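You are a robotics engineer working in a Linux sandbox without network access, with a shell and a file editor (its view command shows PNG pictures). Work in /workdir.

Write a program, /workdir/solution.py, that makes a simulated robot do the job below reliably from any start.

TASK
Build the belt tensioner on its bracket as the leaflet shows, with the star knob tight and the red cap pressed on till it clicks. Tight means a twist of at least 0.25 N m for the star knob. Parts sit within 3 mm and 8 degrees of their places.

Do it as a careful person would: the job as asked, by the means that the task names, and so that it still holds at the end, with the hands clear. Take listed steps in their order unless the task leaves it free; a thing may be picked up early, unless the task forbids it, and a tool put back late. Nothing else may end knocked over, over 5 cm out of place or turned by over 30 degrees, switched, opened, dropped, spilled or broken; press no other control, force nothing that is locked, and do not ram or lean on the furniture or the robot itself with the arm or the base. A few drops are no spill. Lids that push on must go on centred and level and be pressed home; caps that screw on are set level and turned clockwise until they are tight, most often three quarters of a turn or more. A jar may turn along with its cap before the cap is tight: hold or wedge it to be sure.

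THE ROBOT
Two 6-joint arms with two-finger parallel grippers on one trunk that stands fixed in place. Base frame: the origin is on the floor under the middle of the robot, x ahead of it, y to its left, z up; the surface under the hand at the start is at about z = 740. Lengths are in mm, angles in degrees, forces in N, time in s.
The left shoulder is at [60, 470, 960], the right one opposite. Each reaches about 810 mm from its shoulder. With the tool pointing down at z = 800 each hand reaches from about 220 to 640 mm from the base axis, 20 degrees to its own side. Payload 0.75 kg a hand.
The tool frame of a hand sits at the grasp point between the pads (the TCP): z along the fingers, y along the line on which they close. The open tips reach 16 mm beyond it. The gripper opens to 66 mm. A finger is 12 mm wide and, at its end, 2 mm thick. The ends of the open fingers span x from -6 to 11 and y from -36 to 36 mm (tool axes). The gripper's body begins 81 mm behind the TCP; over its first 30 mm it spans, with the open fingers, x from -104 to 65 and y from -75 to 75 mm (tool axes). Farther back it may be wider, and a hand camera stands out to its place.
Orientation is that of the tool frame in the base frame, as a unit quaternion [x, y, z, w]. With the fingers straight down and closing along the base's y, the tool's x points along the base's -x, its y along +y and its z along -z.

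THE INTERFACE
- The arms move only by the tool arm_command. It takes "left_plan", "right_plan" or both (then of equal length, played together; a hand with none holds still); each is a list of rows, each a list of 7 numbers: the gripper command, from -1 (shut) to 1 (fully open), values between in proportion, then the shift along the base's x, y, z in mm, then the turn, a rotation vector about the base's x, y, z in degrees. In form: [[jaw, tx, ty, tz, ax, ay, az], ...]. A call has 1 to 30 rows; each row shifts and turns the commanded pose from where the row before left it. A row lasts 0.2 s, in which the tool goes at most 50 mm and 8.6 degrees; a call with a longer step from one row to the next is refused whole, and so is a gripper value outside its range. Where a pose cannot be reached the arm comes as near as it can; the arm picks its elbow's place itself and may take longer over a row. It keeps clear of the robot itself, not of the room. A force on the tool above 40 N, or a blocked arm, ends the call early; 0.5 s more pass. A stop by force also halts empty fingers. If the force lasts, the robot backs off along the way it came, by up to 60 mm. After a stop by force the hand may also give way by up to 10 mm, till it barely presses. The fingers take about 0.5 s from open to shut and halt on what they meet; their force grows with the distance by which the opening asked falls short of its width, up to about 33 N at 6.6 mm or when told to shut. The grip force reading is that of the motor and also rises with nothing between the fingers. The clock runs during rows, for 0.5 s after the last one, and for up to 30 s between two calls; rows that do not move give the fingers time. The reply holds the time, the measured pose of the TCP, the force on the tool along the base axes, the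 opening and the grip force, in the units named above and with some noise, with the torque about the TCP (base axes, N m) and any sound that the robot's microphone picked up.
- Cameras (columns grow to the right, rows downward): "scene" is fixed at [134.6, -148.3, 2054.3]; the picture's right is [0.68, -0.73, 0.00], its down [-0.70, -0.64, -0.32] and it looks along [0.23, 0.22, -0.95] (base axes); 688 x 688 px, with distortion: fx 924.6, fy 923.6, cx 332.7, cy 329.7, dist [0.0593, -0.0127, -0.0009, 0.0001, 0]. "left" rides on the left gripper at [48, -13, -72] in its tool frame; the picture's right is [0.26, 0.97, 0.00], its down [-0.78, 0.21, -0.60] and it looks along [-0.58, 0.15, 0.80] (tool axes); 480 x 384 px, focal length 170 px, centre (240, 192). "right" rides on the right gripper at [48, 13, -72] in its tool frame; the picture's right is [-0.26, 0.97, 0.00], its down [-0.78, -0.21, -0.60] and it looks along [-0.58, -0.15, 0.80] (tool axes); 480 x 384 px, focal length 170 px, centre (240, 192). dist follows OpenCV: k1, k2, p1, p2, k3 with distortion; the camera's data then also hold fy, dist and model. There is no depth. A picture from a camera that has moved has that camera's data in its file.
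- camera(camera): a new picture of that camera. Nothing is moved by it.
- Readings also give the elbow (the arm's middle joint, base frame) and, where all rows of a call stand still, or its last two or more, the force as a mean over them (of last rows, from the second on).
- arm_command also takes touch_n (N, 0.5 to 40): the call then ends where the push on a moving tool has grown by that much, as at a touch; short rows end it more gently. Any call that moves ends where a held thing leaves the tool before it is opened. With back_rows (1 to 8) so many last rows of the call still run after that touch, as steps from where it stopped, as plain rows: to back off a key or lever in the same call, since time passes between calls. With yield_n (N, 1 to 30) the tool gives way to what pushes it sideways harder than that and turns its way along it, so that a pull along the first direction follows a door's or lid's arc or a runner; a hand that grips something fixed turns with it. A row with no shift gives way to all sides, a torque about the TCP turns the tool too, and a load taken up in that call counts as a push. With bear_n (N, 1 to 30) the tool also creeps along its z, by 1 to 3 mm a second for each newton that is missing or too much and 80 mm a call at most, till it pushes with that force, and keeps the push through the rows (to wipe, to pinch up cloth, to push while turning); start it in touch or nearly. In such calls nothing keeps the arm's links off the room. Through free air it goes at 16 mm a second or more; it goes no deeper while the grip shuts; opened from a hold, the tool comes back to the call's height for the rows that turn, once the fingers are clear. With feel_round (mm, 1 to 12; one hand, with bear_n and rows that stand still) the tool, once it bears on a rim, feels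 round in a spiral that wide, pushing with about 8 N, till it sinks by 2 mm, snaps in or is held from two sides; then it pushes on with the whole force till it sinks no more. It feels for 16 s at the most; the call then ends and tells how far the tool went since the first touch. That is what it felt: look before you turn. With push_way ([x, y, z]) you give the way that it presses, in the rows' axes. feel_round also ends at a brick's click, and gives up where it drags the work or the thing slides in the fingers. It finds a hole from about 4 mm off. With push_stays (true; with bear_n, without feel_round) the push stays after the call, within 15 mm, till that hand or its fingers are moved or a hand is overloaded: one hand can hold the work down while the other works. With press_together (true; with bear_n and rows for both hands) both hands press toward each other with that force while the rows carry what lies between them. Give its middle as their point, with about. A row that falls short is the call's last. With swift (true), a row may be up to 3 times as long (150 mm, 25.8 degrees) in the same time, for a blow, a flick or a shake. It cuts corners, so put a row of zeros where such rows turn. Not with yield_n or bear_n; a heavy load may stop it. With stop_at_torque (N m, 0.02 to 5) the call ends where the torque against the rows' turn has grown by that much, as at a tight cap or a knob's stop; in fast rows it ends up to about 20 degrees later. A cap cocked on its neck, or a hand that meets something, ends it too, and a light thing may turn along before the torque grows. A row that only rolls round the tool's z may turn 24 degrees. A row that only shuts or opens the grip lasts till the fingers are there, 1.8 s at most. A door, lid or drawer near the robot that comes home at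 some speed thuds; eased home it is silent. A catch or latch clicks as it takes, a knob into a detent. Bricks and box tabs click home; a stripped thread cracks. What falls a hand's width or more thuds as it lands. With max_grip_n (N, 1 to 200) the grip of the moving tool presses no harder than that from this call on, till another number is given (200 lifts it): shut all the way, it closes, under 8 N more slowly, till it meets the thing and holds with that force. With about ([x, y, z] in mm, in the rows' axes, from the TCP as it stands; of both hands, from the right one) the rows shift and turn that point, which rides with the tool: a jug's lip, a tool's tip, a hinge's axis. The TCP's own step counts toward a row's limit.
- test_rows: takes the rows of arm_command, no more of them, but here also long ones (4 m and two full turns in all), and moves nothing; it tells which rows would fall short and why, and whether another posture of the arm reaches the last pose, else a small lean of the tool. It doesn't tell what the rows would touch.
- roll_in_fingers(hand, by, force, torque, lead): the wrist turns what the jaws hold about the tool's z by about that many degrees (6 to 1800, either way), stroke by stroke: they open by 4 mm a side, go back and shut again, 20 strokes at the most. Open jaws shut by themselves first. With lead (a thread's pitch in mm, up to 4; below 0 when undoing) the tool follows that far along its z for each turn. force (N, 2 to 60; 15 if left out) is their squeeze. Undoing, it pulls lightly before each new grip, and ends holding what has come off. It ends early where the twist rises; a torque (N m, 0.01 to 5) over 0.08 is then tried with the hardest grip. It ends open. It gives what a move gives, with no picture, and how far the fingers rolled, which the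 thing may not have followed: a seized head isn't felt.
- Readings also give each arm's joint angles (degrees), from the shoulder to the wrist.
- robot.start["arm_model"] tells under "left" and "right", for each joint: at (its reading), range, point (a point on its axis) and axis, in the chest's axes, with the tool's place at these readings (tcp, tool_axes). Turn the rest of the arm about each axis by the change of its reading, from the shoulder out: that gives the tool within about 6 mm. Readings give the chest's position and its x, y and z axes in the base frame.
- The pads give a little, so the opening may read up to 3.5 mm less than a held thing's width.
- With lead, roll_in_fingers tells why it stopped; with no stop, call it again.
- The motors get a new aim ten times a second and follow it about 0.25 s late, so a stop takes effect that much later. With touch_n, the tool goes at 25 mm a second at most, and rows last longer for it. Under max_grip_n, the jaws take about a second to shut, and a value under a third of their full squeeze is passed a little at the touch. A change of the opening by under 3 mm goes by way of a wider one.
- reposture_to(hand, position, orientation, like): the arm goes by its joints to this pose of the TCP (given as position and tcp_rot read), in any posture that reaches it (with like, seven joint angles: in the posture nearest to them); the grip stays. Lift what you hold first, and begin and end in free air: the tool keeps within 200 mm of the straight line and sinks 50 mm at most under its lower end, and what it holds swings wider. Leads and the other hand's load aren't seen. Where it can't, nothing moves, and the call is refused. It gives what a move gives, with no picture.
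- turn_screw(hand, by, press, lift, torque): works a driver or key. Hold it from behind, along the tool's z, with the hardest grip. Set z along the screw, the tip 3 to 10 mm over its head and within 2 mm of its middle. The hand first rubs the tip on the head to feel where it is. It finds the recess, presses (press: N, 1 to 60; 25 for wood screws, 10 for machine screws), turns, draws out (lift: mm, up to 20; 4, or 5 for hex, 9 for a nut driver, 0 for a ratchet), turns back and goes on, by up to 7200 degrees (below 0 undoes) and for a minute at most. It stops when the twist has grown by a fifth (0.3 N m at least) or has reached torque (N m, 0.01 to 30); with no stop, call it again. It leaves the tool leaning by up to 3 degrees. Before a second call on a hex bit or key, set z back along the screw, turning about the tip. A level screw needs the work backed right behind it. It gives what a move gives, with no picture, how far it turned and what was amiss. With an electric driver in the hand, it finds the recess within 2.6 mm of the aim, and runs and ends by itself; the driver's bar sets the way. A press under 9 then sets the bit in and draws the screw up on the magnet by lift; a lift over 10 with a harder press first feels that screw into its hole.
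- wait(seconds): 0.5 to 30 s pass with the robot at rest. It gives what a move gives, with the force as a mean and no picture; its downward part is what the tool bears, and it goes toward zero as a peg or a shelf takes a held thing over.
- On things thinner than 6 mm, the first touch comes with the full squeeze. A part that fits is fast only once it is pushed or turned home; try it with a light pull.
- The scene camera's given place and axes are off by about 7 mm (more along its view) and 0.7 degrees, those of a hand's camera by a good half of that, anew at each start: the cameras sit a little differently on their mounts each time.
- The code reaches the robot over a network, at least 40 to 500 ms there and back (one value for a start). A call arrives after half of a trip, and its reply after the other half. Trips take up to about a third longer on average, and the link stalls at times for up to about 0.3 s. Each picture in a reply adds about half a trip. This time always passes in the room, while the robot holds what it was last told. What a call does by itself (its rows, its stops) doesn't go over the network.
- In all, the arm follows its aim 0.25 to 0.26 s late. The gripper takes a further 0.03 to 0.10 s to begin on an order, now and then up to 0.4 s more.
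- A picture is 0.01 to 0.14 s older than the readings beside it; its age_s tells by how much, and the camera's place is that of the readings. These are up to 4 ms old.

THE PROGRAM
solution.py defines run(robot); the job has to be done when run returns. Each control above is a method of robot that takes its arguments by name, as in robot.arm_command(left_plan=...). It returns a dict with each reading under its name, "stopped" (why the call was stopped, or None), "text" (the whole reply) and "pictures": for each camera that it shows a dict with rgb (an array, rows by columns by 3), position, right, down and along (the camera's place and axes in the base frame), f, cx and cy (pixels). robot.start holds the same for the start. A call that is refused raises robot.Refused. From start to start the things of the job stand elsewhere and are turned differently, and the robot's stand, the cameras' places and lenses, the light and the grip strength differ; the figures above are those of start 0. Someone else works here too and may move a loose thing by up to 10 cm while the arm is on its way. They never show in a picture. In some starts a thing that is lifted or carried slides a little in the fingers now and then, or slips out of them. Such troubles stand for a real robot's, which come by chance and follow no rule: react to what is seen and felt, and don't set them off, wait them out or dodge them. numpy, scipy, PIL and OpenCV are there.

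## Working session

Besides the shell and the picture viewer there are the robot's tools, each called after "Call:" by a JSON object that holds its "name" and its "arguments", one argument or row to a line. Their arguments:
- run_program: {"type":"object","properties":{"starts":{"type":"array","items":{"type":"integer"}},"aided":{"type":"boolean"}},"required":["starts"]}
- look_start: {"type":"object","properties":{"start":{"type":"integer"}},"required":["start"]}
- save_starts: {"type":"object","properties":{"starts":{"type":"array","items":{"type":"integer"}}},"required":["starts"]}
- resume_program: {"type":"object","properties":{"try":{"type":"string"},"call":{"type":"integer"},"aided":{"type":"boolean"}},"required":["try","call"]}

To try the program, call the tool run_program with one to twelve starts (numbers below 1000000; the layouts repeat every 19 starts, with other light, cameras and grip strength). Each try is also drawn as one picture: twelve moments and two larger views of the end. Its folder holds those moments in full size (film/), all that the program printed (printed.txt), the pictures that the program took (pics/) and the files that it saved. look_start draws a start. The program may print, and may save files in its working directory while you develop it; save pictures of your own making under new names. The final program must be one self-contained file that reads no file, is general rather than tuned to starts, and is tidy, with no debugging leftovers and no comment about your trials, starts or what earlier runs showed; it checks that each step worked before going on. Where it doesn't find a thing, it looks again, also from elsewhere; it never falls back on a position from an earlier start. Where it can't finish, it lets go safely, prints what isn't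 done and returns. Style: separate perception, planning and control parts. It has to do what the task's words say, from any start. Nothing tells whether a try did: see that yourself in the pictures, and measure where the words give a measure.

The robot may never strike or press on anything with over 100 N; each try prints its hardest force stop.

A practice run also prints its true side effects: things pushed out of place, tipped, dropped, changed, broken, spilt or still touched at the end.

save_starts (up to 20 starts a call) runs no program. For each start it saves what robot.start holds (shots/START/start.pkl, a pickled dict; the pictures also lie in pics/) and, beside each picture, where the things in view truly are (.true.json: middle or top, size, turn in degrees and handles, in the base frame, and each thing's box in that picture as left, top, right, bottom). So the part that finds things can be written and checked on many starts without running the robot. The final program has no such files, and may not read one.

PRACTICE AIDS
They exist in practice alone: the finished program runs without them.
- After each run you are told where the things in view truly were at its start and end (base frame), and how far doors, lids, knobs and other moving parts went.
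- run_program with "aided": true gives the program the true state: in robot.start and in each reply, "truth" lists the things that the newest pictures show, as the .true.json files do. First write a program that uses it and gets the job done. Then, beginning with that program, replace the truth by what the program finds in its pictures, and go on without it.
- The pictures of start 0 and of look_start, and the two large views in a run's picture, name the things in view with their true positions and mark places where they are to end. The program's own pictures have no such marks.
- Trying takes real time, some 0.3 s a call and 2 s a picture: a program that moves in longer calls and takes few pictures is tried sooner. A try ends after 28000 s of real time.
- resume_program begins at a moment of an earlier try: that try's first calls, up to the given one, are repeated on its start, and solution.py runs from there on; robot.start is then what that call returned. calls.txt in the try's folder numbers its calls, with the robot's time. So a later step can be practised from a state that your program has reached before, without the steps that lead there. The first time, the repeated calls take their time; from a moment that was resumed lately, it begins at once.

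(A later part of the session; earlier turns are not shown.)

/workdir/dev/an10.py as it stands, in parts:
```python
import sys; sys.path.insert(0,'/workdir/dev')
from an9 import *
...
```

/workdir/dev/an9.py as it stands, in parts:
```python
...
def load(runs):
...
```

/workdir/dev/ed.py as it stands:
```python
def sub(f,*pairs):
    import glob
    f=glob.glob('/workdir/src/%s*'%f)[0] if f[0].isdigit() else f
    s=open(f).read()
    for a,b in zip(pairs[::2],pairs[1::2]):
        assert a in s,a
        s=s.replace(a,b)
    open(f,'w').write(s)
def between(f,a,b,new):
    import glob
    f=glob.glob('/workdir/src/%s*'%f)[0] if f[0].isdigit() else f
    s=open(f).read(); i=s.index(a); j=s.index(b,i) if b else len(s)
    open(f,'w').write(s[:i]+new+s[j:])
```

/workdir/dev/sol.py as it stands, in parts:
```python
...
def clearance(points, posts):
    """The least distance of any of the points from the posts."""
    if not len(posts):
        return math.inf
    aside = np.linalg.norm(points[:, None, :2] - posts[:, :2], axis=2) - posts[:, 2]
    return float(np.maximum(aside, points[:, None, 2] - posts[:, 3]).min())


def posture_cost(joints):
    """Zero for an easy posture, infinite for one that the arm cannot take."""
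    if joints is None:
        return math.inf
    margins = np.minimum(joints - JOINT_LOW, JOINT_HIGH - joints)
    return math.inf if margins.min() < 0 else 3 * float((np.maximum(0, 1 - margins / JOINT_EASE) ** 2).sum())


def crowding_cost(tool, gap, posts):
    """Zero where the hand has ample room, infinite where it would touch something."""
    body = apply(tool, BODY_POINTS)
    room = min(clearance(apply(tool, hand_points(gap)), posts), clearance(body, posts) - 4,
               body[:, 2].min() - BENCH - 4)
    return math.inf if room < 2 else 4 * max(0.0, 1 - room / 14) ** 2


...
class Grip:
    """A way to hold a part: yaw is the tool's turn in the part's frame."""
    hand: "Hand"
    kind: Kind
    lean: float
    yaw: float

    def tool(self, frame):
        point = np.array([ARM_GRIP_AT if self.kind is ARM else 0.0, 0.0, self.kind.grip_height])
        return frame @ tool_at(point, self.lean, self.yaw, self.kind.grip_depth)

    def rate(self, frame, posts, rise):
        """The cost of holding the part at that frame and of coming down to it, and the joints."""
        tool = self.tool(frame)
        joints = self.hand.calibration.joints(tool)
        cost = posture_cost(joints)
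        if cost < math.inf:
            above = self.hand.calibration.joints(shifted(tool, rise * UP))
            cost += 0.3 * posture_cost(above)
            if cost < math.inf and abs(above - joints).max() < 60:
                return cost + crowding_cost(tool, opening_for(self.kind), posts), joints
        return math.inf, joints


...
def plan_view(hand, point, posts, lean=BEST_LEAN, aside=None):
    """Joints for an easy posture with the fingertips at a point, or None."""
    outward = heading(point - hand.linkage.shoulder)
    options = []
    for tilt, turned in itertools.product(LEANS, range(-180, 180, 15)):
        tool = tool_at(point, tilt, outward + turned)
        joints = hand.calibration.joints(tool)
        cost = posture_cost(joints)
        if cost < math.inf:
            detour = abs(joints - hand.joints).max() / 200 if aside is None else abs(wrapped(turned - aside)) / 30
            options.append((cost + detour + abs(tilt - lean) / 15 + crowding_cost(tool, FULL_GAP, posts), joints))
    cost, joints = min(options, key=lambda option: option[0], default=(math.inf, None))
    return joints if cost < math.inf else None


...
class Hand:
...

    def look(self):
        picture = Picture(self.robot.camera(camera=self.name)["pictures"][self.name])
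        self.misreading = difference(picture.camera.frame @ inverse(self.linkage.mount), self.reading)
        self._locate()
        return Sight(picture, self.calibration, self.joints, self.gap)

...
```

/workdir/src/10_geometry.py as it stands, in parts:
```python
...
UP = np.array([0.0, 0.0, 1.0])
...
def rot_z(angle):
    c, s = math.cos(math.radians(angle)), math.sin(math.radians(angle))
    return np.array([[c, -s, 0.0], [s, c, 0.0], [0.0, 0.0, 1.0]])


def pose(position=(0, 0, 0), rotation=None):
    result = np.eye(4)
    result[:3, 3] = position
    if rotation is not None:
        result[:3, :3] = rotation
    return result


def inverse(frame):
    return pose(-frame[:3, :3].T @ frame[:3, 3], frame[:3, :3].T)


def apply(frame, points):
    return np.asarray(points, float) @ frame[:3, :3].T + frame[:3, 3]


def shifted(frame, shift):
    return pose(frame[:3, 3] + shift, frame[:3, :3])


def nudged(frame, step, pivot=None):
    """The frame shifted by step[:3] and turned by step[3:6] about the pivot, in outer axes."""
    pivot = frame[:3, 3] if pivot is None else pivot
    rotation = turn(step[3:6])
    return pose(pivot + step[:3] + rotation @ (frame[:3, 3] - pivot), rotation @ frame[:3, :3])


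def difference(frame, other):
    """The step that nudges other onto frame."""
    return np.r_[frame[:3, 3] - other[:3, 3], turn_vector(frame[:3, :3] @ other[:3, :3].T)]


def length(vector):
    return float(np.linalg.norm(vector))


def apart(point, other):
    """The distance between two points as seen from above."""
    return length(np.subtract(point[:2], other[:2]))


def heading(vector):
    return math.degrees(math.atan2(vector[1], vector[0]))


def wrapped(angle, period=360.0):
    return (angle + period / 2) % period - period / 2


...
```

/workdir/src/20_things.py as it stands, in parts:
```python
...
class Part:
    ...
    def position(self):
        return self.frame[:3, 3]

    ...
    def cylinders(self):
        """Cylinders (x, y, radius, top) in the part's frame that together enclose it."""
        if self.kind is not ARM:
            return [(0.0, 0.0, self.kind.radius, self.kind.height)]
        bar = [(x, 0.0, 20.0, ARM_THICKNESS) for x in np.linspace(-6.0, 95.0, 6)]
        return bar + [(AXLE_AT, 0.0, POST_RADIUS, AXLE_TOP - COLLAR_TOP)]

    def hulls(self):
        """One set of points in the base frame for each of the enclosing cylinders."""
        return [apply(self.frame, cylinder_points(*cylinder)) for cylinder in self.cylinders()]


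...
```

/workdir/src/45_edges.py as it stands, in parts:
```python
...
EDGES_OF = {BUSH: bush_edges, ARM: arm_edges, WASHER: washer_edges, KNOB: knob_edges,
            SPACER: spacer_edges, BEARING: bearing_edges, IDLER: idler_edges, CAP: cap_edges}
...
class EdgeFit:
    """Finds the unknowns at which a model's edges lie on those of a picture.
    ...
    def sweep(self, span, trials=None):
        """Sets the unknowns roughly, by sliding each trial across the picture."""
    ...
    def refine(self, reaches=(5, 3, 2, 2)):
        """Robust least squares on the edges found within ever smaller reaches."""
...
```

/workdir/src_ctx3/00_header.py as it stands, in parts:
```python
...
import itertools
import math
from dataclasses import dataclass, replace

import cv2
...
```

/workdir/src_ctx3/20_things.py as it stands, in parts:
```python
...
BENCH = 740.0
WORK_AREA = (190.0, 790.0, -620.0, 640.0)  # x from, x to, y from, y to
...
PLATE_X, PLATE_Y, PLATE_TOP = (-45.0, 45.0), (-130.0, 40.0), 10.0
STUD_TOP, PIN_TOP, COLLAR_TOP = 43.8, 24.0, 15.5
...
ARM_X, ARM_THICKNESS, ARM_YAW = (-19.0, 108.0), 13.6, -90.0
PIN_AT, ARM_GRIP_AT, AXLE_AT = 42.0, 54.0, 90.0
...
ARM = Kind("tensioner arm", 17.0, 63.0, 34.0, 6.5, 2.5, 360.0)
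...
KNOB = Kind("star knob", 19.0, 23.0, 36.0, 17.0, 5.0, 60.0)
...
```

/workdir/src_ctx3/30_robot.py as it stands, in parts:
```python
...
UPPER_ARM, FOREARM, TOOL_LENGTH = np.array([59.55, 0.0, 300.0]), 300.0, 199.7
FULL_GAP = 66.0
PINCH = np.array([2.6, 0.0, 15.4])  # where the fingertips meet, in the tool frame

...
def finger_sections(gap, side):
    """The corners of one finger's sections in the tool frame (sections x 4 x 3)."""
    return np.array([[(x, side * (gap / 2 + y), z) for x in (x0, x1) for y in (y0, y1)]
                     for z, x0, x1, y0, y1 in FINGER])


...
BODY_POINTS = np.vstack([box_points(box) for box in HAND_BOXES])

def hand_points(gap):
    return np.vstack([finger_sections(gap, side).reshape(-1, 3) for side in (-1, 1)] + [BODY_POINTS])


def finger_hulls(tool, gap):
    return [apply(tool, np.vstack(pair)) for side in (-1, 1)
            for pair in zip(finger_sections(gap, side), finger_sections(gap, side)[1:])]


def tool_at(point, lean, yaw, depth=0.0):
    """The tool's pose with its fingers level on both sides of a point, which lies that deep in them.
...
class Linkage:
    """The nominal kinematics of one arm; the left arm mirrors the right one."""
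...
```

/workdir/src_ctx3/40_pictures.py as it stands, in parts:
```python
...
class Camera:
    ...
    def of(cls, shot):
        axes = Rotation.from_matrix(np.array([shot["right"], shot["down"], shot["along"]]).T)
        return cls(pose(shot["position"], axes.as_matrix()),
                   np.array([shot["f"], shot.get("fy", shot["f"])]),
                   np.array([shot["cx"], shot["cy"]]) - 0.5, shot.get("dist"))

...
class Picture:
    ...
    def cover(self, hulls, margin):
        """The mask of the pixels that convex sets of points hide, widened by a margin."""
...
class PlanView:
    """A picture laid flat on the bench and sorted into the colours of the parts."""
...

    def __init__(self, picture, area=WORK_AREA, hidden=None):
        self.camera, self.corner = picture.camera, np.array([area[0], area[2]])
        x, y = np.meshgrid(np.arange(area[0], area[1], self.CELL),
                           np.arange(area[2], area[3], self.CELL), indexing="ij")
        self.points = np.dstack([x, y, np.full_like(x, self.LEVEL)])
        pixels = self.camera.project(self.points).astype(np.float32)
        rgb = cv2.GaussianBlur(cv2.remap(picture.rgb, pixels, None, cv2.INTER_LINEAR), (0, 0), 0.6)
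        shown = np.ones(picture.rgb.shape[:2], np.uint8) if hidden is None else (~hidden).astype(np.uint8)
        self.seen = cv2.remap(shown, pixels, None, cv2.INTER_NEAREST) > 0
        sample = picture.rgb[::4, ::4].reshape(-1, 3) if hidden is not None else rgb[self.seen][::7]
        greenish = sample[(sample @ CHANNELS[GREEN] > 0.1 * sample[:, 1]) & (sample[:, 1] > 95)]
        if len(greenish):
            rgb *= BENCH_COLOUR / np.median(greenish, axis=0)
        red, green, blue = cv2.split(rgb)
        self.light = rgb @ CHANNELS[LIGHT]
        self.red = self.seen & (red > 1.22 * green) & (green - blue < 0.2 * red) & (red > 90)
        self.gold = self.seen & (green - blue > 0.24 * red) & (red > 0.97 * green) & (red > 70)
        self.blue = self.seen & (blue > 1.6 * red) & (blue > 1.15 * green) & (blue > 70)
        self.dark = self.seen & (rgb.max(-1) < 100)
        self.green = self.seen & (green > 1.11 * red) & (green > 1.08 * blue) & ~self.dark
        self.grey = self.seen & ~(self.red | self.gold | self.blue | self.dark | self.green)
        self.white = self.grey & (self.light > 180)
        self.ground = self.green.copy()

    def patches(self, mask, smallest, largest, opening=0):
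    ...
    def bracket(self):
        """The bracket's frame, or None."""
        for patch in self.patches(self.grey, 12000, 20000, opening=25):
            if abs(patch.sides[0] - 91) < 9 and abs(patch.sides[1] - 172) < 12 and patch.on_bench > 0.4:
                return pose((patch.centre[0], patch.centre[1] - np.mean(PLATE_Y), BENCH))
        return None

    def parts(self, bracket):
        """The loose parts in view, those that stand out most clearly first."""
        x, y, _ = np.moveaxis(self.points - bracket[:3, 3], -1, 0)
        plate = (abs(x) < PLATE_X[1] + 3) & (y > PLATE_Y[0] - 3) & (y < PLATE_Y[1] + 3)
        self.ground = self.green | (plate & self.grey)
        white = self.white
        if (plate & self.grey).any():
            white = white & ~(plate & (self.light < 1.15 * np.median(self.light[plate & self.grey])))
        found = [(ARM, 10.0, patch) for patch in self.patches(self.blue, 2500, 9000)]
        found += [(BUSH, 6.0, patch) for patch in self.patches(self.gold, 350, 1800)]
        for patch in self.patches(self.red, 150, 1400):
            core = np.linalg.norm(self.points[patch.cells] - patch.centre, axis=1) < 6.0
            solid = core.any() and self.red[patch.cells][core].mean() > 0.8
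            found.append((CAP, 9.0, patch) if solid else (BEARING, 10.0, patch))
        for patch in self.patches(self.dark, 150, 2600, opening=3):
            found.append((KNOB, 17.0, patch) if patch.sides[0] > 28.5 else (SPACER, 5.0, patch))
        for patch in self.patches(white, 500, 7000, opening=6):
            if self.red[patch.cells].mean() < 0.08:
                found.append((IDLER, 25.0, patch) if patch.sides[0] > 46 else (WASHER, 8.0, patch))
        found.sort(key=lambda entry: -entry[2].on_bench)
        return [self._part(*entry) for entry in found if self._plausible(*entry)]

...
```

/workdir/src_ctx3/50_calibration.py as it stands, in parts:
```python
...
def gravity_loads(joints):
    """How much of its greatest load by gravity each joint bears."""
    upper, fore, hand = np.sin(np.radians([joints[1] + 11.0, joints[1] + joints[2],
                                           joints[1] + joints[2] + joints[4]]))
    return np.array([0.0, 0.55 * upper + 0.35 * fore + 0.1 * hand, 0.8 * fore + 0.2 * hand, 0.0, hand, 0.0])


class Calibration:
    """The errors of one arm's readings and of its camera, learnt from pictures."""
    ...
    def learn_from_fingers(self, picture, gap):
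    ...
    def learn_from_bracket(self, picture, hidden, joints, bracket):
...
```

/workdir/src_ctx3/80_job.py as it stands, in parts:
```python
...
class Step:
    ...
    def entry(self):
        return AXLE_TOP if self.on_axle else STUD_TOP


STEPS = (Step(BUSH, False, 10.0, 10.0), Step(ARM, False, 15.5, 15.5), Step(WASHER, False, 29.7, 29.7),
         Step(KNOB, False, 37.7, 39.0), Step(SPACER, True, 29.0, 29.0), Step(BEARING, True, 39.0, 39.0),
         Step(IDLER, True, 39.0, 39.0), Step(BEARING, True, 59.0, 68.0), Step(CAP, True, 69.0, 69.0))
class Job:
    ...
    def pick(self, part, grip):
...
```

View /workdir/runs/024_start10/film.png

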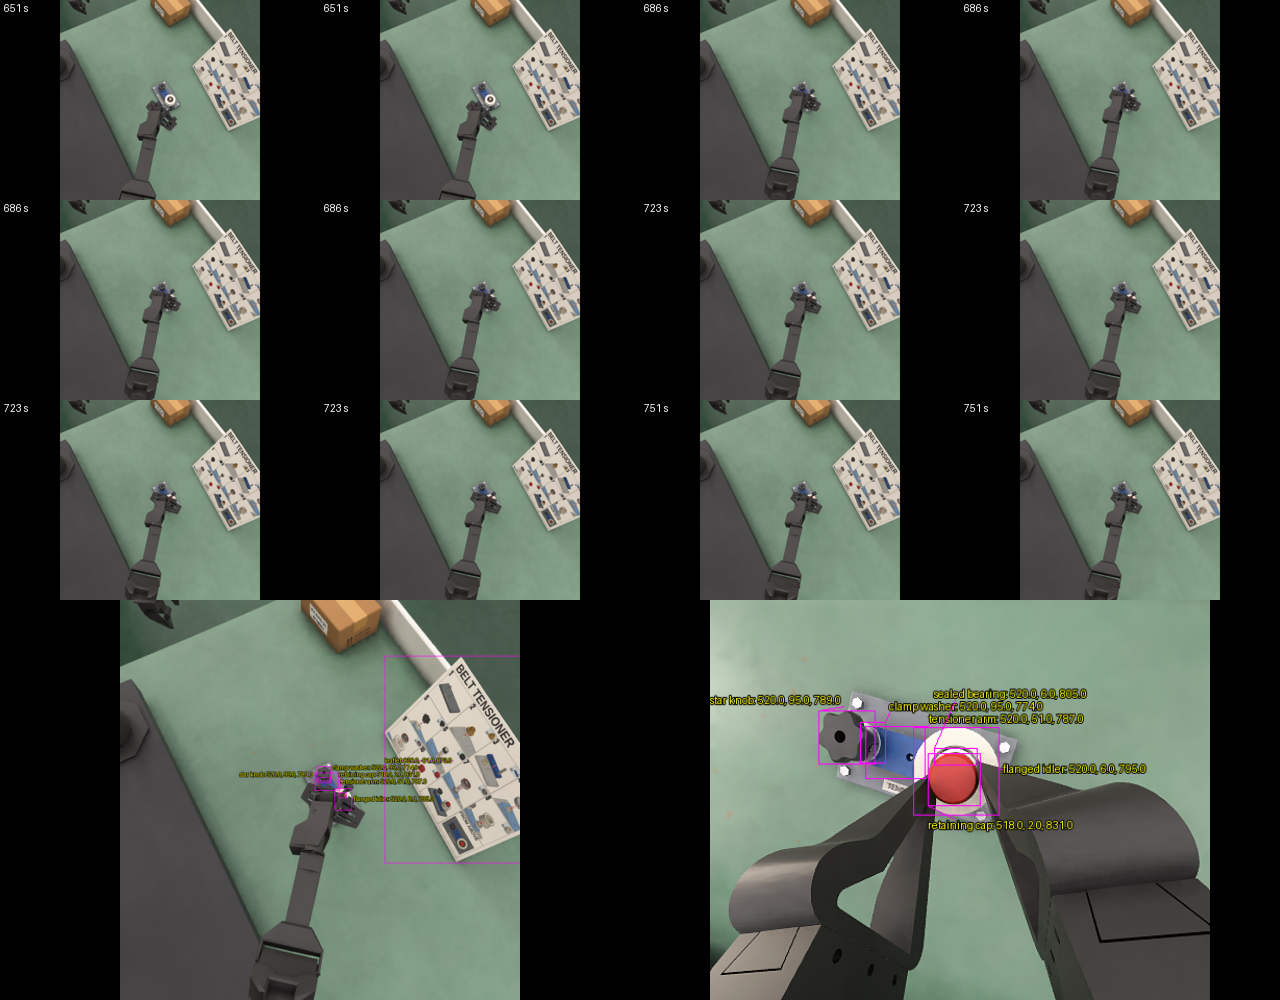

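```bash
cd /workdir && cat > src/55_sight.py <<'EOF'
# =====================================================================================
# Perception: what is known of the bench, and what a hand's picture adds to it
# =====================================================================================


class Bench:
    """The bracket, the leaflet, the loose parts and those already mounted."""

    def __init__(self):
        self.bracket = None
        self.leaflet = []
        self.loose = []
        self.mounted = []

    def known(self, kind):
        return [part for part in self.loose if part.kind is kind]

    def needed(self, kind):
        return sum(step.kind is kind for step in STEPS[len(self.mounted):])

    def complete(self):
        return self.bracket is not None and all(len(self.known(kind)) >= self.needed(kind) for kind in EDGES_OF)

    def take_in(self, view):
        """Adds what a plan view shows to what is known."""
        if self.bracket is None:
            self.bracket = view.bracket()
        if self.bracket is not None:
            for part in view.parts(self.bracket):
                if self.needed(part.kind) and all(apart(part.middle, other.middle) > 25
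                                                  for other in self.known(part.kind)):
                    self.loose.append(part)

    def besides(self, part):
        """The loose parts other than this one, under whatever name it may have been listed."""
        return [other for other in self.loose if part is None or apart(other.middle, part.middle) > 20]

    def mount(self, part):
        self.mounted.append(part)
        self.loose = [other for other in self.besides(part) if self.needed(other.kind)]

    def place_of(self, step):
        x, y, _ = self.bracket[:3, 3]
        if step.on_axle:
            x, y, _ = apply(self.mounted[1].frame, (AXLE_AT, 0.0, 0.0))
        return pose((x, y, BENCH + step.seat), rot_z(ARM_YAW))

    def posts(self, left_out=None):
        """Upright cylinders (x, y, radius, top) that enclose everything on the bench."""
        posts = list(self.leaflet)
        for part in self.besides(left_out) + self.mounted:
            for hull, (_, _, radius, _) in zip(part.hulls(), part.cylinders()):
                posts.append((*hull[:, :2].mean(0), radius, hull[:, 2].max()))
        if self.bracket is not None:
            plate = [(x, y, 20.0, PLATE_TOP + 3) for x in (-30, 0, 30) for y in np.linspace(-115, 25, 6)]
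            posts += [(*self.bracket[:2, 3] + (x, y), radius, BENCH + top) for x, y, radius, top in
                      plate + [(0.0, 0.0, POST_RADIUS, STUD_TOP), (0.0, -PIN_AT, 7.0, PIN_TOP)]]
        return np.array(posts).reshape(-1, 4)


class Sight:
    """One picture of a hand's camera."""

    def __init__(self, picture, calibration, joints, gap):
        self.picture, self.calibration, self.joints, self.gap = picture, calibration, joints, gap
        self._place_camera()

    def _place_camera(self):
        self.tool = self.calibration.tool(self.joints)
        self.picture.camera = self.calibration.camera(self.tool)

    def hidden(self, hulls, margin):
        return self.picture.cover(finger_hulls(self.tool, self.gap) + list(hulls), margin)

    def gauge_fingers(self):
        seen = self.calibration.learn_from_fingers(self.picture, self.gap)
        self._place_camera()
        return seen

    def gauge_bracket(self, bracket, hiding):
        seen = self.calibration.learn_from_bracket(self.picture, self.hidden(hiding, 4), self.joints, bracket)
        self._place_camera()
        return seen

    def measure(self, part, models, spread, span=0, turns=(0 * UP,), hiding=(), support=0.6):
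        """The part's frame as the picture shows it, or None.

        spread tells how far the given frame may be off; the first search goes over span pixels
        and over the given turns.
        """
        camera, pivot = self.picture.camera, part.middle

        def view(step):
            return replace(camera, frame=inverse(nudged(part.frame, step, pivot)) @ camera.frame)

        spread = np.array(spread, float)
        fit = EdgeFit(self.picture, self.hidden(hiding, 2), models[part.kind], view,
                      np.diag(spread ** 2) if spread.ndim == 1 else spread @ spread.T)
        if span:
            fit.sweep(span, [np.r_[np.zeros(3), vector] for vector in turns])
        fit.refine()
        return nudged(part.frame, fit.unknowns, pivot) if fit.support > support and fit.matched > 18 else None

    def plan_view(self, hiding):
        """The bench round the hand."""
        x, y = self.tool[:2, 3]
        area = (max(WORK_AREA[0], x - 170), min(WORK_AREA[1], x + 170), y - 170, y + 170)
        return PlanView(self.picture, self.hidden(hiding, 4), area)
EOF
cat > src/60_planning.py <<'EOF'
# =====================================================================================
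# Planning
# =====================================================================================

JOINT_LOW = np.array([-75.0, -60.0, 24.0, -100.0, 13.0, -171.0])
JOINT_HIGH = np.array([100.0, 68.5, 160.0, 100.0, 120.0, 171.0])
JOINT_EASE = np.array([5.0, 6.0, 22.0, 25.0, 14.0, 10.0])  # closer than this to a limit costs
PARK = np.array([-10.0, -10.0, 100.0, 0.0, 90.0])
RAISE = np.array([0.0, -1.0, 0.3, 0.0, 0.7, 0.0]) / 8  # lifts a hand that is far out by about 1 mm
LEANS = (27, 21, 32, 15, 36, 8, 40, 0, -10, -20)
BLIND_LEANS = (-30, -38, -44, -50)  # these reach far, but the camera sees little
BEST_LEAN = 25.0  # the camera looks straight down on the fingertips
LOOK_HEIGHT = 50.0
CATCH_TURN = 40.0  # the turn within which the knob's thread takes


def clearance(points, posts):
    """The least distance of any of the points from the posts."""
    if not len(posts):
        return math.inf
    aside = np.linalg.norm(points[:, None, :2] - posts[:, :2], axis=2) - posts[:, 2]
    return float(np.maximum(aside, points[:, None, 2] - posts[:, 3]).min())


def shortfall(points, posts, margin):
    """How far the points have to rise to clear the bench and the posts by a margin."""
    near = np.linalg.norm(points[:, None, :2] - posts[:, :2], axis=2) < posts[:, 2] + margin
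    return float((np.where(near, posts[:, 3], BENCH).max(1, initial=BENCH) - points[:, 2]).max()) + margin


def posture_cost(joints):
    """Zero for an easy posture, infinite for one that the arm cannot take."""
    if joints is None:
        return math.inf
    margins = np.minimum(joints - JOINT_LOW, JOINT_HIGH - joints)
    return math.inf if margins.min() < 0 else 3 * float((np.maximum(0, 1 - margins / JOINT_EASE) ** 2).sum())


def crowding_cost(tool, gap, posts):
    """Zero where the hand has ample room, infinite where it would touch something."""
    body = apply(tool, BODY_POINTS)
    room = min(clearance(apply(tool, finger_points(gap)), posts), clearance(body, posts) - 4,
               body[:, 2].min() - BENCH - 4)
    return math.inf if room < 2 else 4 * max(0.0, 1 - room / 14) ** 2


@dataclass
class Grip:
    """A way to hold a part: yaw is the tool's turn in the part's frame."""
    hand: "Hand"
    handle: Handle
    lean: float
    yaw: float

    @property
    def blind(self):
        return self.lean in BLIND_LEANS

    def tool(self, frame):
        handle, lean = self.handle, math.radians(self.lean)
        height = handle.floor + handle.depth * math.cos(lean) + TIP_WIDTH / 2 * abs(math.sin(lean))
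        return frame @ tool_at(np.array([handle.at, 0.0, height]), self.lean, self.yaw, handle.depth)

    def rate(self, frame, posts, rise, twist=0.0):
        """The joints for the part at that frame, and the cost of coming down to it and turning it there."""
        tool = self.tool(frame)
        joints = self.hand.calibration.joints(tool)
        cost = posture_cost(joints)
        for other in [shifted(frame, rise * UP)] + [frame @ pose(rotation=rot_z(-twist))] * bool(twist):
            if cost < math.inf:
                then = self.hand.calibration.joints(self.tool(other))
                cost += math.inf if then is None or abs(then - joints).max() > 70 else 0.3 * posture_cost(then)
        if cost < math.inf:
            cost += crowding_cost(tool, self.handle.opening, posts)
        return joints, cost


@dataclass
class Transfer:
    grip: Grip
    goal: np.ndarray
    cost: float
    mounts: bool


def best_transfer(hands, part, posts, goal, step=None):
    """The cheapest way to carry a part in one grip to its place in a step, or to a spot on the bench."""
    best, goal_posts, rise, twist = None, posts, LOOK_HEIGHT, 0.0
    handles, leans = [part.kind.handle] + [AXLE_HANDLE] * (part.kind is ARM), LEANS + BLIND_LEANS
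    if step:
        goal_posts = posts[(np.linalg.norm(posts[:, :2] - goal[:2, 3], axis=1) > 4) & (posts[:, 3] > goal[2, 3] + 12)]
        handles, leans = handles[:1], LEANS
        rise, twist = step.entry + 20 - step.seat, CATCH_TURN * (part.kind is KNOB)
    for handle, lean, hand in itertools.product(handles, leans, hands):
        toll = (abs(lean - BEST_LEAN) / 30) ** 1.5 + 0.3 * hand.parked + 2.0 * (handle is AXLE_HANDLE)
        if best and toll > best.cost:
            continue
        grips = [Grip(hand, handle, lean, yaw) for yaw in range(0, 360, handle.yaw_step)]
        picks = [(grip, *grip.rate(part.frame, posts, LOOK_HEIGHT)) for grip in grips]
        picks = [pick for pick in picks if pick[2] < math.inf]
        places = [(grip, *grip.rate(goal, goal_posts, rise, twist)) for grip in grips if picks]
        for (grip, start, first), (placed, end, second) in itertools.product(picks, places):
            if second < math.inf and (part.kind is not ARM or placed is grip):
                cost = toll + first + 1.5 * second + abs(end - start).max() / 250
                if not best or cost < best.cost:
                    best = Transfer(grip, goal @ pose(rotation=rot_z(placed.yaw - grip.yaw)), cost, bool(step))
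    return best


def free_spots(kind, posts):
    """Places on bare bench where a part could be put down, each with the room round it."""
    yaws = range(0, 360, 30) if kind is ARM else (0,)
    for x, y, yaw in itertools.product(np.arange(290.0, 620.0, 25.0), np.arange(-350.0, 351.0, 25.0), yaws):
        part = Part(kind, pose((x, y, BENCH), rot_z(yaw)) @ pose((-kind.handle.at, 0.0, 0.0)))
        feet = apply(part.frame, [(cx, cy, 0.0) for cx, cy, _, _ in part.cylinders()])
        room = clearance(feet, posts) - kind.radius
        if room > 22:
            yield part, room


def plan_transfer(hands, bench, part, step):
    """The next carry that brings a part nearer its place: straight there, or to a spot on the bench."""
    posts, goal = bench.posts(part), bench.place_of(step)
    best = best_transfer(hands, part, posts, goal, step)
    if best and best.cost < 3.0:
        return best
    nearest = [min(hands, key=lambda hand: hand.distance(place)) for place in (part.middle, goal[:3, 3])]

    def awkwardness(entry):
        spot, room = entry
        return (sum(((hand.distance(spot.middle) - 530) / 70) ** 2 for hand in nearest)
                + apart(spot.middle, part.middle) / 200 - min(room, 50) / 10)

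    for spot, _ in sorted(free_spots(part.kind, posts), key=awkwardness)[:120 if part.kind is ARM else 6]:
        onward = best_transfer(hands, spot, posts, goal, step)
        if not onward or (best and onward.cost + 2.0 > best.cost):
            continue
        first = best_transfer(hands, part, posts, spot.frame)
        if first and (not best or 0.6 * first.cost + onward.cost + 1.5 < best.cost):
            best = replace(first, cost=0.6 * first.cost + onward.cost + 1.5)
    return best


def plan_set_down(hand, posts):
    """A near spot where the hand can put down what it holds, or None."""
    held, options = hand.held, []
    spots = sorted(free_spots(held.kind, posts), key=lambda entry: apart(entry[0].middle, held.middle))
    for (spot, room), turned in itertools.product(spots[:300], (0, -40, 40)):
        frame = spot.frame if held.kind is ARM else pose(spot.position, rot_z(heading(held.frame[:3, 0]) + turned))
        tool = frame @ inverse(hand.hold)
        joints = hand.calibration.joints(tool)
        if posture_cost(joints) < math.inf:
            options.append((posture_cost(joints) + crowding_cost(tool, FULL_GAP, posts) - min(room, 50) / 20
                            + apart(spot.middle, held.middle) / 100 + abs(joints - hand.joints).max() / 100, frame))
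    return cheapest(options)


def cheapest(options):
    cost, choice = min(options, key=lambda option: option[0], default=(math.inf, None))
    return choice if cost < math.inf else None


def plan_stroke(hands, knob, posts):
    """The grips along the longest easy clockwise turn of the knob, or None."""
    posts, options = posts[posts[:, 3] > knob.position[2] + KNOB.height + 5], []
    for hand, lean in itertools.product(hands, (0, -8, -15, -22, -30, -38, 10, 20, 30)):
        grips = [Grip(hand, KNOB.handle, lean, yaw) for yaw in range(360, 0, -10)]
        rated = [grip.rate(knob.frame, posts, 30.0) for grip in grips]
        for first, count in itertools.product(range(len(grips)), (7, 10, 13, 16, 19)):
            chosen = np.arange(first, first + count) % len(grips)
            cost = max(rated[number][1] for number in chosen)
            if cost < math.inf and abs(np.diff([rated[number][0] for number in chosen], axis=0)).max() < 25:
                options.append((cost + 12 / count + abs(lean) / 60 + 0.3 * hand.parked,
                                [grips[number] for number in chosen]))
    return cheapest(options)


def plan_route(hand, goal, posts):
    """Joint waypoints over everything, from above the hand's place to above the goal.

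    A load is carried no higher than it has to be.
    """
    points, margin = np.vstack([BODY_POINTS, finger_points(hand.gap if hand.held else FULL_GAP)]), 28.0
    if hand.held:
        points, margin = np.vstack([points] + Part(hand.held.kind, hand.hold).hulls()), 19.0
    stations = np.linspace(hand.aim, goal, int((abs(goal - hand.aim) / (2, 2, 3, 7, 5, 8)).max()) + 2)
    tools = np.array([hand.calibration.tool(joints) for joints in stations])
    lifts = np.array([shortfall(apply(tool, points), posts, margin) for tool in tools])
    fixed = [0, -1] if hand.held else slice(None)
    lifts[fixed] = np.maximum(lifts[fixed], 0.0)
    gaps = np.linalg.norm(tools[:, None, :2, 3] - tools[:, :2, 3], axis=2)
    lifts = (tools[:, 2, 3] + lifts - 0.7 * gaps).max(1) - tools[:, 2, 3] if hand.held else (lifts - 0.5 * gaps).max(1)
    route = []
    for station, tool, lift in zip(stations, tools, lifts):
        joints = hand.calibration.joints(shifted(tool, lift * UP))
        easy = posture_cost(joints) < math.inf and abs(joints - station).max() < 45
        route.append(joints if easy else station + max(lift, 0.0) * RAISE)
    return route


def plan_view(hand, point, posts, lean=BEST_LEAN, aside=None):
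    """Joints for an easy posture with the fingertips at a point, or None."""
    outward, options = heading(point - hand.linkage.shoulder), []
    for tilt, turned in itertools.product(LEANS + BLIND_LEANS[:2], range(-180, 180, 15)):
        tool = tool_at(point, tilt, outward + turned)
        joints = hand.calibration.joints(tool)
        cost = posture_cost(joints)
        if cost < math.inf:
            detour = abs(joints - hand.joints).max() / 200 if aside is None else abs(wrapped(turned - aside)) / 30
            options.append((cost + detour + abs(tilt - lean) / 15 + crowding_cost(tool, FULL_GAP, posts), joints))
    return cheapest(options)
EOF
cat > src/70_control.py <<'EOF'
# =====================================================================================
# Control
# =====================================================================================

DROOP = np.array([0.0, 1.4, 0.7, 0.0, 0.3, 0.0])  # how far joints hang behind their command
STICTION = np.array([0.1, 0.9, 0.3, 0.12, 0.2, 0.12])  # how far friction holds them back
TAKE_UP = np.array([0.12, 0.15, 0.45, 0.4, 0.5, 0.4])  # the turn over which friction builds up
SCATTER = np.array([0.05, 0.12, 0.15, 0.1, 0.12, 0.1])  # how much their place of rest varies
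ROW_SHIFT, ROW_TURN, MOST_ROWS = 46.0, 8.4, 30
CARRYING_PACE = 24.0  # mm in a row


class Trouble(Exception):
    """A step did not work."""


class Lag:
    """Learns, joint by joint, how far an arm comes to rest from its command: by a bias and by friction."""

    def __init__(self):
        self.sizes = np.c_[np.zeros(6), STICTION]
        self.doubt = np.array([np.diag([0.0, (0.05 + 0.15 * size) ** 2]) for size in STICTION])
        self.drag = np.zeros(6)  # the share of its friction that each joint has taken up, and which way

    def command_for(self, joints):
        return joints - DROOP * gravity_loads(joints) + self.sizes[:, 0] + self.sizes[:, 1] * self.drag

    def moved(self, change):
        self.drag = np.clip(self.drag + change / TAKE_UP, -1.0, 1.0)
        self.doubt[:, 0, 0] += 0.003 * abs(change).max()

    def forget(self):
        self.drag = np.zeros(6)
        self.doubt[:, 0, 0] += 0.3

    def learn(self, command, joints):
        self.doubt[:, 0, 0] += 0.5 * SCATTER ** 2
        way = np.c_[np.ones(6), self.drag]
        spread = np.einsum("jab,jb->ja", self.doubt, way)
        gain = spread / ((spread * way).sum(1) + SCATTER ** 2)[:, None]
        self.sizes += gain * (command - self.command_for(joints))[:, None]
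        self.sizes[:, 1] = np.clip(self.sizes[:, 1], 0.5 * STICTION, STICTION + 0.3)
        self.doubt -= gain[:, :, None] * spread[:, None, :]


class Hand:
    """One arm with its gripper and camera. Moves are queued as rows and then sent."""

    def __init__(self, robot, name):
        self.robot, self.name = robot, name
        shoulder = np.add(robot.start["arm_model"][name]["point"][1], robot.start["chest position"])
        self.linkage = Linkage(shoulder.round())
        self.calibration = Calibration(self.linkage, Camera.of(robot.start["pictures"][name]))
        self.calibrated = self.pressing = self.parked = False
        self.held = self.grip = None  # the part in the fingers, and how it was taken
        self.hold = self.first_hold = None  # its frame in the tool's: now, and when it was taken
        self.jaw, self.rows, self.sounds = 1.0, [], []
        self.lag, self.misreading = Lag(), np.zeros(6)
        self._read(robot.start)
        self._assume_command()

    @property
    def tool(self):
        return self.calibration.tool(self.joints)

    def distance(self, point):
        return apart(point, self.linkage.shoulder)

    def inward(self, point):
        """The level direction from a point toward the shoulder."""
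        return np.r_[(self.linkage.shoulder - point)[:2], 0.0] / self.distance(point)

    def twist(self, point):
        """The torque on the tool about the vertical through a point, in N m."""
        return self.moment[2] + np.cross(self.tool[:3, 3] - point, self.force)[2] / 1000

    def _read(self, reply):
        self.reading = pose(reply[f"{self.name}_position"],
                            Rotation.from_quat(reply[f"{self.name}_tcp_rot"]).as_matrix())
        self.gap = reply[f"{self.name}_finger_gap"]
        self.force, self.moment = reply[f"{self.name}_force"], reply[f"{self.name}_moment"]
        self.joints = np.delete(reply[f"{self.name}_joint angles"], 2)
        self.sounds += re.findall(r"[a-z]+", str(reply.get("heard") or ""))
        self._locate()

    def _locate(self):
        joints = self.linkage.joints(nudged(self.reading, self.misreading))
        if joints is not None and abs(joints - self.joints).max() < 10:
            self.joints = joints
        if not self.pressing:
            self.aim = self.joints
        if self.held:
            self.held.frame = self.tool @ self.hold

    def _assume_command(self):
        self.lag.forget()
        self.aim, self.command = self.joints, self.lag.command_for(self.joints)

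    def _watch_load(self, reply):
        if self.held and reply[f"{self.name}_finger_gap"] < self.grip.handle.width - 7:
            name, self.held = self.held.kind.name, None
            raise Trouble(f"the {name} has slipped out of the fingers")

    def look(self):
        reply = self.robot.camera(camera=self.name)
        picture = Picture(reply["pictures"][self.name])
        self.misreading = difference(picture.camera.frame @ inverse(self.linkage.mount), self.reading)
        self._locate()
        return Sight(picture, self.calibration, self.joints, self.gap)

    def _queue_commands(self, commands, pace):
        """Cuts a path of commanded joint angles into as few rows as the pace allows."""
        path = [self.command]
        for command in commands:
            count = int(abs(command - path[-1]).max() / min(0.5, pace / 40)) + 2
            path += list(np.linspace(path[-1], command, count)[1:])
        tools = [self.linkage.tool(joints) for joints in path]
        start = tools[0]
        for here, ahead in zip(tools[1:], tools[2:] + [None]):
            if ahead is None or (np.linalg.norm(difference(ahead, start).reshape(2, 3), axis=1) > (pace, ROW_TURN)).any():
                step, start = difference(here, start), here
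                if abs(step).max() > 1e-4:
                    self.rows.append([self.jaw, *step.tolist()])
        self.command = path[-1]

    def queue(self, route, pace=ROW_SHIFT):
        """Queues a move through the given joint readings; a slow one first takes up the friction."""
        commands = []
        for joints in route:
            self.lag.moved(joints - self.aim)
            if not commands and pace < CARRYING_PACE:
                self._queue_commands([self.lag.command_for(self.aim)], ROW_SHIFT)
            commands.append(self.lag.command_for(joints))
            self.aim = joints
        self._queue_commands(commands, pace)

    def queue_lines(self, tools, pace=ROW_SHIFT):
        """Queues straight moves of the tool from pose to pose."""
        route, start = [self.aim], self.calibration.tool(self.aim)
        for tool in tools:
            way = difference(tool, start)
            count = int(max(length(way[:3]) / 20, length(way[3:]) / 8)) + 1
            for step in range(1, count + 1):
                joints = self.calibration.joints(nudged(start, way * step / count))
                if joints is None or abs(joints[5]) > 174.5 or abs(joints - route[-1]).max() > 60:
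                    raise Trouble(f"the {self.name} hand cannot go straight on from here")
                route.append(joints)
            start = tool
        self.queue(route[1:], pace)

    def queue_rise(self, height):
        try:
            self.queue_lines([shifted(self.calibration.tool(self.aim), height * UP)], 14.0)
        except Trouble:
            self.queue([self.aim + height * RAISE], 14.0)

    def queue_gap(self, gap, rows=0):
        self.jaw = float(np.clip(2 * gap / FULL_GAP - 1, -1.0, 1.0))
        self.rows += [[self.jaw] + [0.0] * 6 for _ in range(rows)]

    def queue_slack(self):
        """Takes the command back to where the hand is, so that it presses no more."""
        self.aim, self.lag.drag, self.pressing = self.joints, np.zeros(6), False
        self._queue_commands([self.lag.command_for(self.joints)], ROW_SHIFT)

    def send(self):
        """Plays the queued rows; tells whether they ran to their end."""
        rows, self.rows = self.rows or [[self.jaw] + [0.0] * 6], []
        for first in range(0, len(rows), MOST_ROWS):
            reply = self.robot.arm_command(**{f"{self.name}_plan": rows[first:first + MOST_ROWS]})
            self._read(reply)
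            stopped = bool(reply["stopped"]) or any("out of reach" in key for key in reply)
            dropped = self.held and self.gap < self.grip.handle.width - 7
            if stopped or dropped:
                self._assume_command()
            if dropped:
                name, self.held = self.held.kind.name, None
                raise Trouble(f"the {name} has slipped out of the fingers")
            if stopped:
                return False
        if not self.pressing:
            self.lag.learn(self.command, self.joints)
        return True

    def travel(self, joints, posts):
        """Goes over everything to the given joint readings."""
        if joints is None or (joints < JOINT_LOW - 3).any() or (joints > JOINT_HIGH + 3).any():
            raise Trouble(f"the {self.name} hand cannot reach there")
        route = plan_route(self, joints, posts)
        for leg in (route[:1], route[1:], [joints]):
            self.queue(leg, CARRYING_PACE if self.held else ROW_SHIFT)
        self.send()
        if abs(joints - self.joints).max() > 6:
            raise Trouble(f"the {self.name} arm was stopped on its way")

    def settle(self, tool, tolerance, pace, tries=4):
        """Moves straight to a pose, again and again till the tool is there."""
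        for _ in range(tries):
            self.queue_lines([tool], pace)
            if not self.send() or length(tool[:3, 3] - self.tool[:3, 3]) < tolerance:
                break

    def push(self, tools, pace):
        """Commands poses that the hand may be kept from; tells whether that went without a stop."""
        self.queue_lines(tools, pace)
        self.pressing = True
        return self.send()
EOF
cat > /tmp/e.py <<'EOF'
import sys; sys.path.insert(0,'/workdir/dev')
from ed import *
between('70','    def _watch_load','    def look','')
sub('00','import math\n','import math\nimport re\n')
sub('30','FULL_GAP = 66.0\n','FULL_GAP, TIP_WIDTH = 66.0, 9.5\n','''def hand_points(gap):
    return np.vstack([finger_sections(gap, side).reshape(-1, 3) for side in (-1, 1)] + [BODY_POINTS])''','''def finger_points(gap):
    return np.vstack([finger_sections(gap, side).reshape(-1, 3) for side in (-1, 1)])''')
sub('40','def __init__(self, picture, area=WORK_AREA, hidden=None):','def __init__(self, picture, hidden, area=WORK_AREA):',
'''        shown = np.ones(picture.rgb.shape[:2], np.uint8) if hidden is None else (~hidden).astype(np.uint8)
        self.seen = cv2.remap(shown, pixels, None, cv2.INTER_NEAREST) > 0
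        sample = picture.rgb[::4, ::4].reshape(-1, 3) if hidden is not None else rgb[self.seen][::7]
''','''        self.seen = cv2.remap((~hidden).astype(np.uint8), pixels, None, cv2.INTER_NEAREST) > 0
        sample = rgb[self.seen][::7]
''','''    def parts(self, bracket):''','''    def leaflet(self):
        """Upright cylinders (x, y, radius, top) along the leaflet, which leans away from the robot."""
        posts = []
        for patch in self.patches(self.white, 4000, math.inf, opening=4):
            cells = self.points[patch.cells]
            if patch.sides[1] > 200:
                for y in np.arange(cells[:, 1].min(), cells[:, 1].max() + 15, 30.0):
                    foot = cells[abs(cells[:, 1] - y) < 20, 0].min(initial=WORK_AREA[1])
                    posts += [(foot + 22 + back, y, 25.0, BENCH + 50 + 2.5 * back) for back in (0, 25, 55)]
        return posts

    def parts(self, bracket):''')
EOF
python3 /tmp/e.py; python3 - <<'EOF'
import pickle,glob
L=pickle.load(open(glob.glob('/workdir/runs/024_*')[0]+'/log.pkl','rb'))
for l in L['log'][:4]:
    print(l[0],l[1],{k:(v if k not in('pictures','truth','text','arm_model') else '..') for k,v in l[3].items()})
for l in L['log']:
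    if 'heard' in l[3]: print(l[0],repr(l[3]['heard']),l[3]['stopped'])
print([t for l in L['log'] for t in l[3].get('truth',[]) if t['name']=='leaflet'][:1])
EOF
```

```text
340 start {'stopped': None, 'text': '..', 'time_s': 721.0, 'left_position': [353.4, 519.8, 1066.5], 'left_tcp_rot': [0.943, -0.333, 0.005, 0.001], 'left_force': [0.4, 0.6, -0.6], 'left_moment': [-0.04, -0.02, -0.01], 'left_finger_gap': 65.9, 'left_gripper_force': 0.0, 'left_joint angles': [-9.9, -12.0, 0.0, 101.9, 0.3, 89.6, 131.2], 'left_elbow': [57.9, 471.4, 1263.0], 'right_position': [513.3, -4.3, 823.6], 'right_tcp_rot': [0.929, 0.291, 0.229, -0.025], 'right_force': [1.0, 1.0, 3.3], 'right_moment': [-0.14, 0.17, -0.05], 'right_finger_gap': 24.8, 'right_gripper_force': 32.9, 'right_joint angles': [49.2, 54.8, 0.0, 51.0, -14.5, 50.7, -158.8], 'right_elbow': [244.6, -258.8, 1085.0], 'chest position': [0.1, 0.0, 960.1], 'chest axes': [[1.0, 0.0, 0.0], [0.0, 1.0, 0.0], [0.0, 0.0, 1.0]], 'taken': '', 'truth': '..', 'pictures': '..', 'arm_model': '..'}
341 arm_command {'stopped': None, 'text': '..', 'time_s': 722.5, 'left_position': [353.4, 519.8, 1066.5], 'left_tcp_rot': [0.943, -0.333, 0.005, 0.001], 'left_force': [0.1, -0.3, 0.4], 'left_moment': [0.01, -0.04, 0.0], 'left_finger_gap': 65.9, 'left_gripper_force': 0.1, 'left_joint angles': [-9.9, -12.0, 0.0, 101.9, 0.3, 89.6, 131.2], 'left_elbow': [57.9, 471.4, 1263.0], 'right_position': [513.5, -4.1, 823.4], 'right_tcp_rot': [0.928, 0.291, 0.23, -0.025], 'right_force': [-1.9, -0.9, 5.5], 'right_moment': [-0.12, 0.18, -0.07], 'right_finger_gap': 24.8, 'right_gripper_force': 33.2, 'right_joint angles': [49.2, 54.9, 0.0, 51.1, -14.6, 50.5, -158.7], 'right_elbow': [244.6, -258.8, 1085.0], "right joints allow a turn about the tool's z of": [330.0, -10.0],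 'chest position': [0.0, 0.0, 960.1], 'chest axes': [[1.0, 0.0, 0.0001], [0.0, 1.0, 0.0], [-0.0001, 0.0, 1.0]], 'truth': '..', 'pictures': '..'}
342 camera {'stopped': None, 'text': '..', 'taken': '', 'truth': '..', 'pictures': '..'}
343 arm_command {'stopped': None, 'text': '..', 'time_s': 724.3, 'left_position': [353.4, 519.8, 1066.5], 'left_tcp_rot': [0.943, -0.333, 0.005, 0.001], 'left_force': [0.4, 0.3, 0.1], 'left_moment': [0.01, -0.02, 0.03], 'left_finger_gap': 65.9, 'left_gripper_force': 0.0, 'left_joint angles': [-9.9, -12.0, 0.0, 101.9, 0.3, 89.6, 131.2], 'left_elbow': [57.9, 471.4, 1263.0], 'right_position': [513.9, -3.9, 822.8], 'right_tcp_rot': [0.928, 0.29, 0.23, -0.026], 'right_force': [-5.1, -4.9, 7.6], 'right_moment': [-0.11, 0.21, -0.05], 'right_finger_gap': 24.8, 'right_gripper_force': 32.5, 'right_joint angles': [49.2, 54.9, 0.0, 51.1, -14.6, 50.4, -158.6], 'right_elbow': [244.6, -258.8, 1085.0], "right joints allow a turn about the tool's z of": [330.0, -10.0], 'chest position': [-0.1, -0.1, 960.1], 'chest axes': [[1.0, 0.0, 0.0002], [0.0, 1.0, 0.0001], [-0.0002, -0.0001, 1.0]], 'truth': '..', 'pictures': '..'}
345 'snap' None
357 'pop' stopped in row 3 (right hand): the force on the tool passed its limit at 40 N (the readings are from after the stop); the commanded pose is now the measured one
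[{'name': 'leaflet', 'centre': [828.0, -81.0, 873.0], 'size': [420.0, 193.0, 265.0], 'yaw': -96.0, 'tilt': 0, 'foot_top_z': [740.0, 1005.0]}]
```

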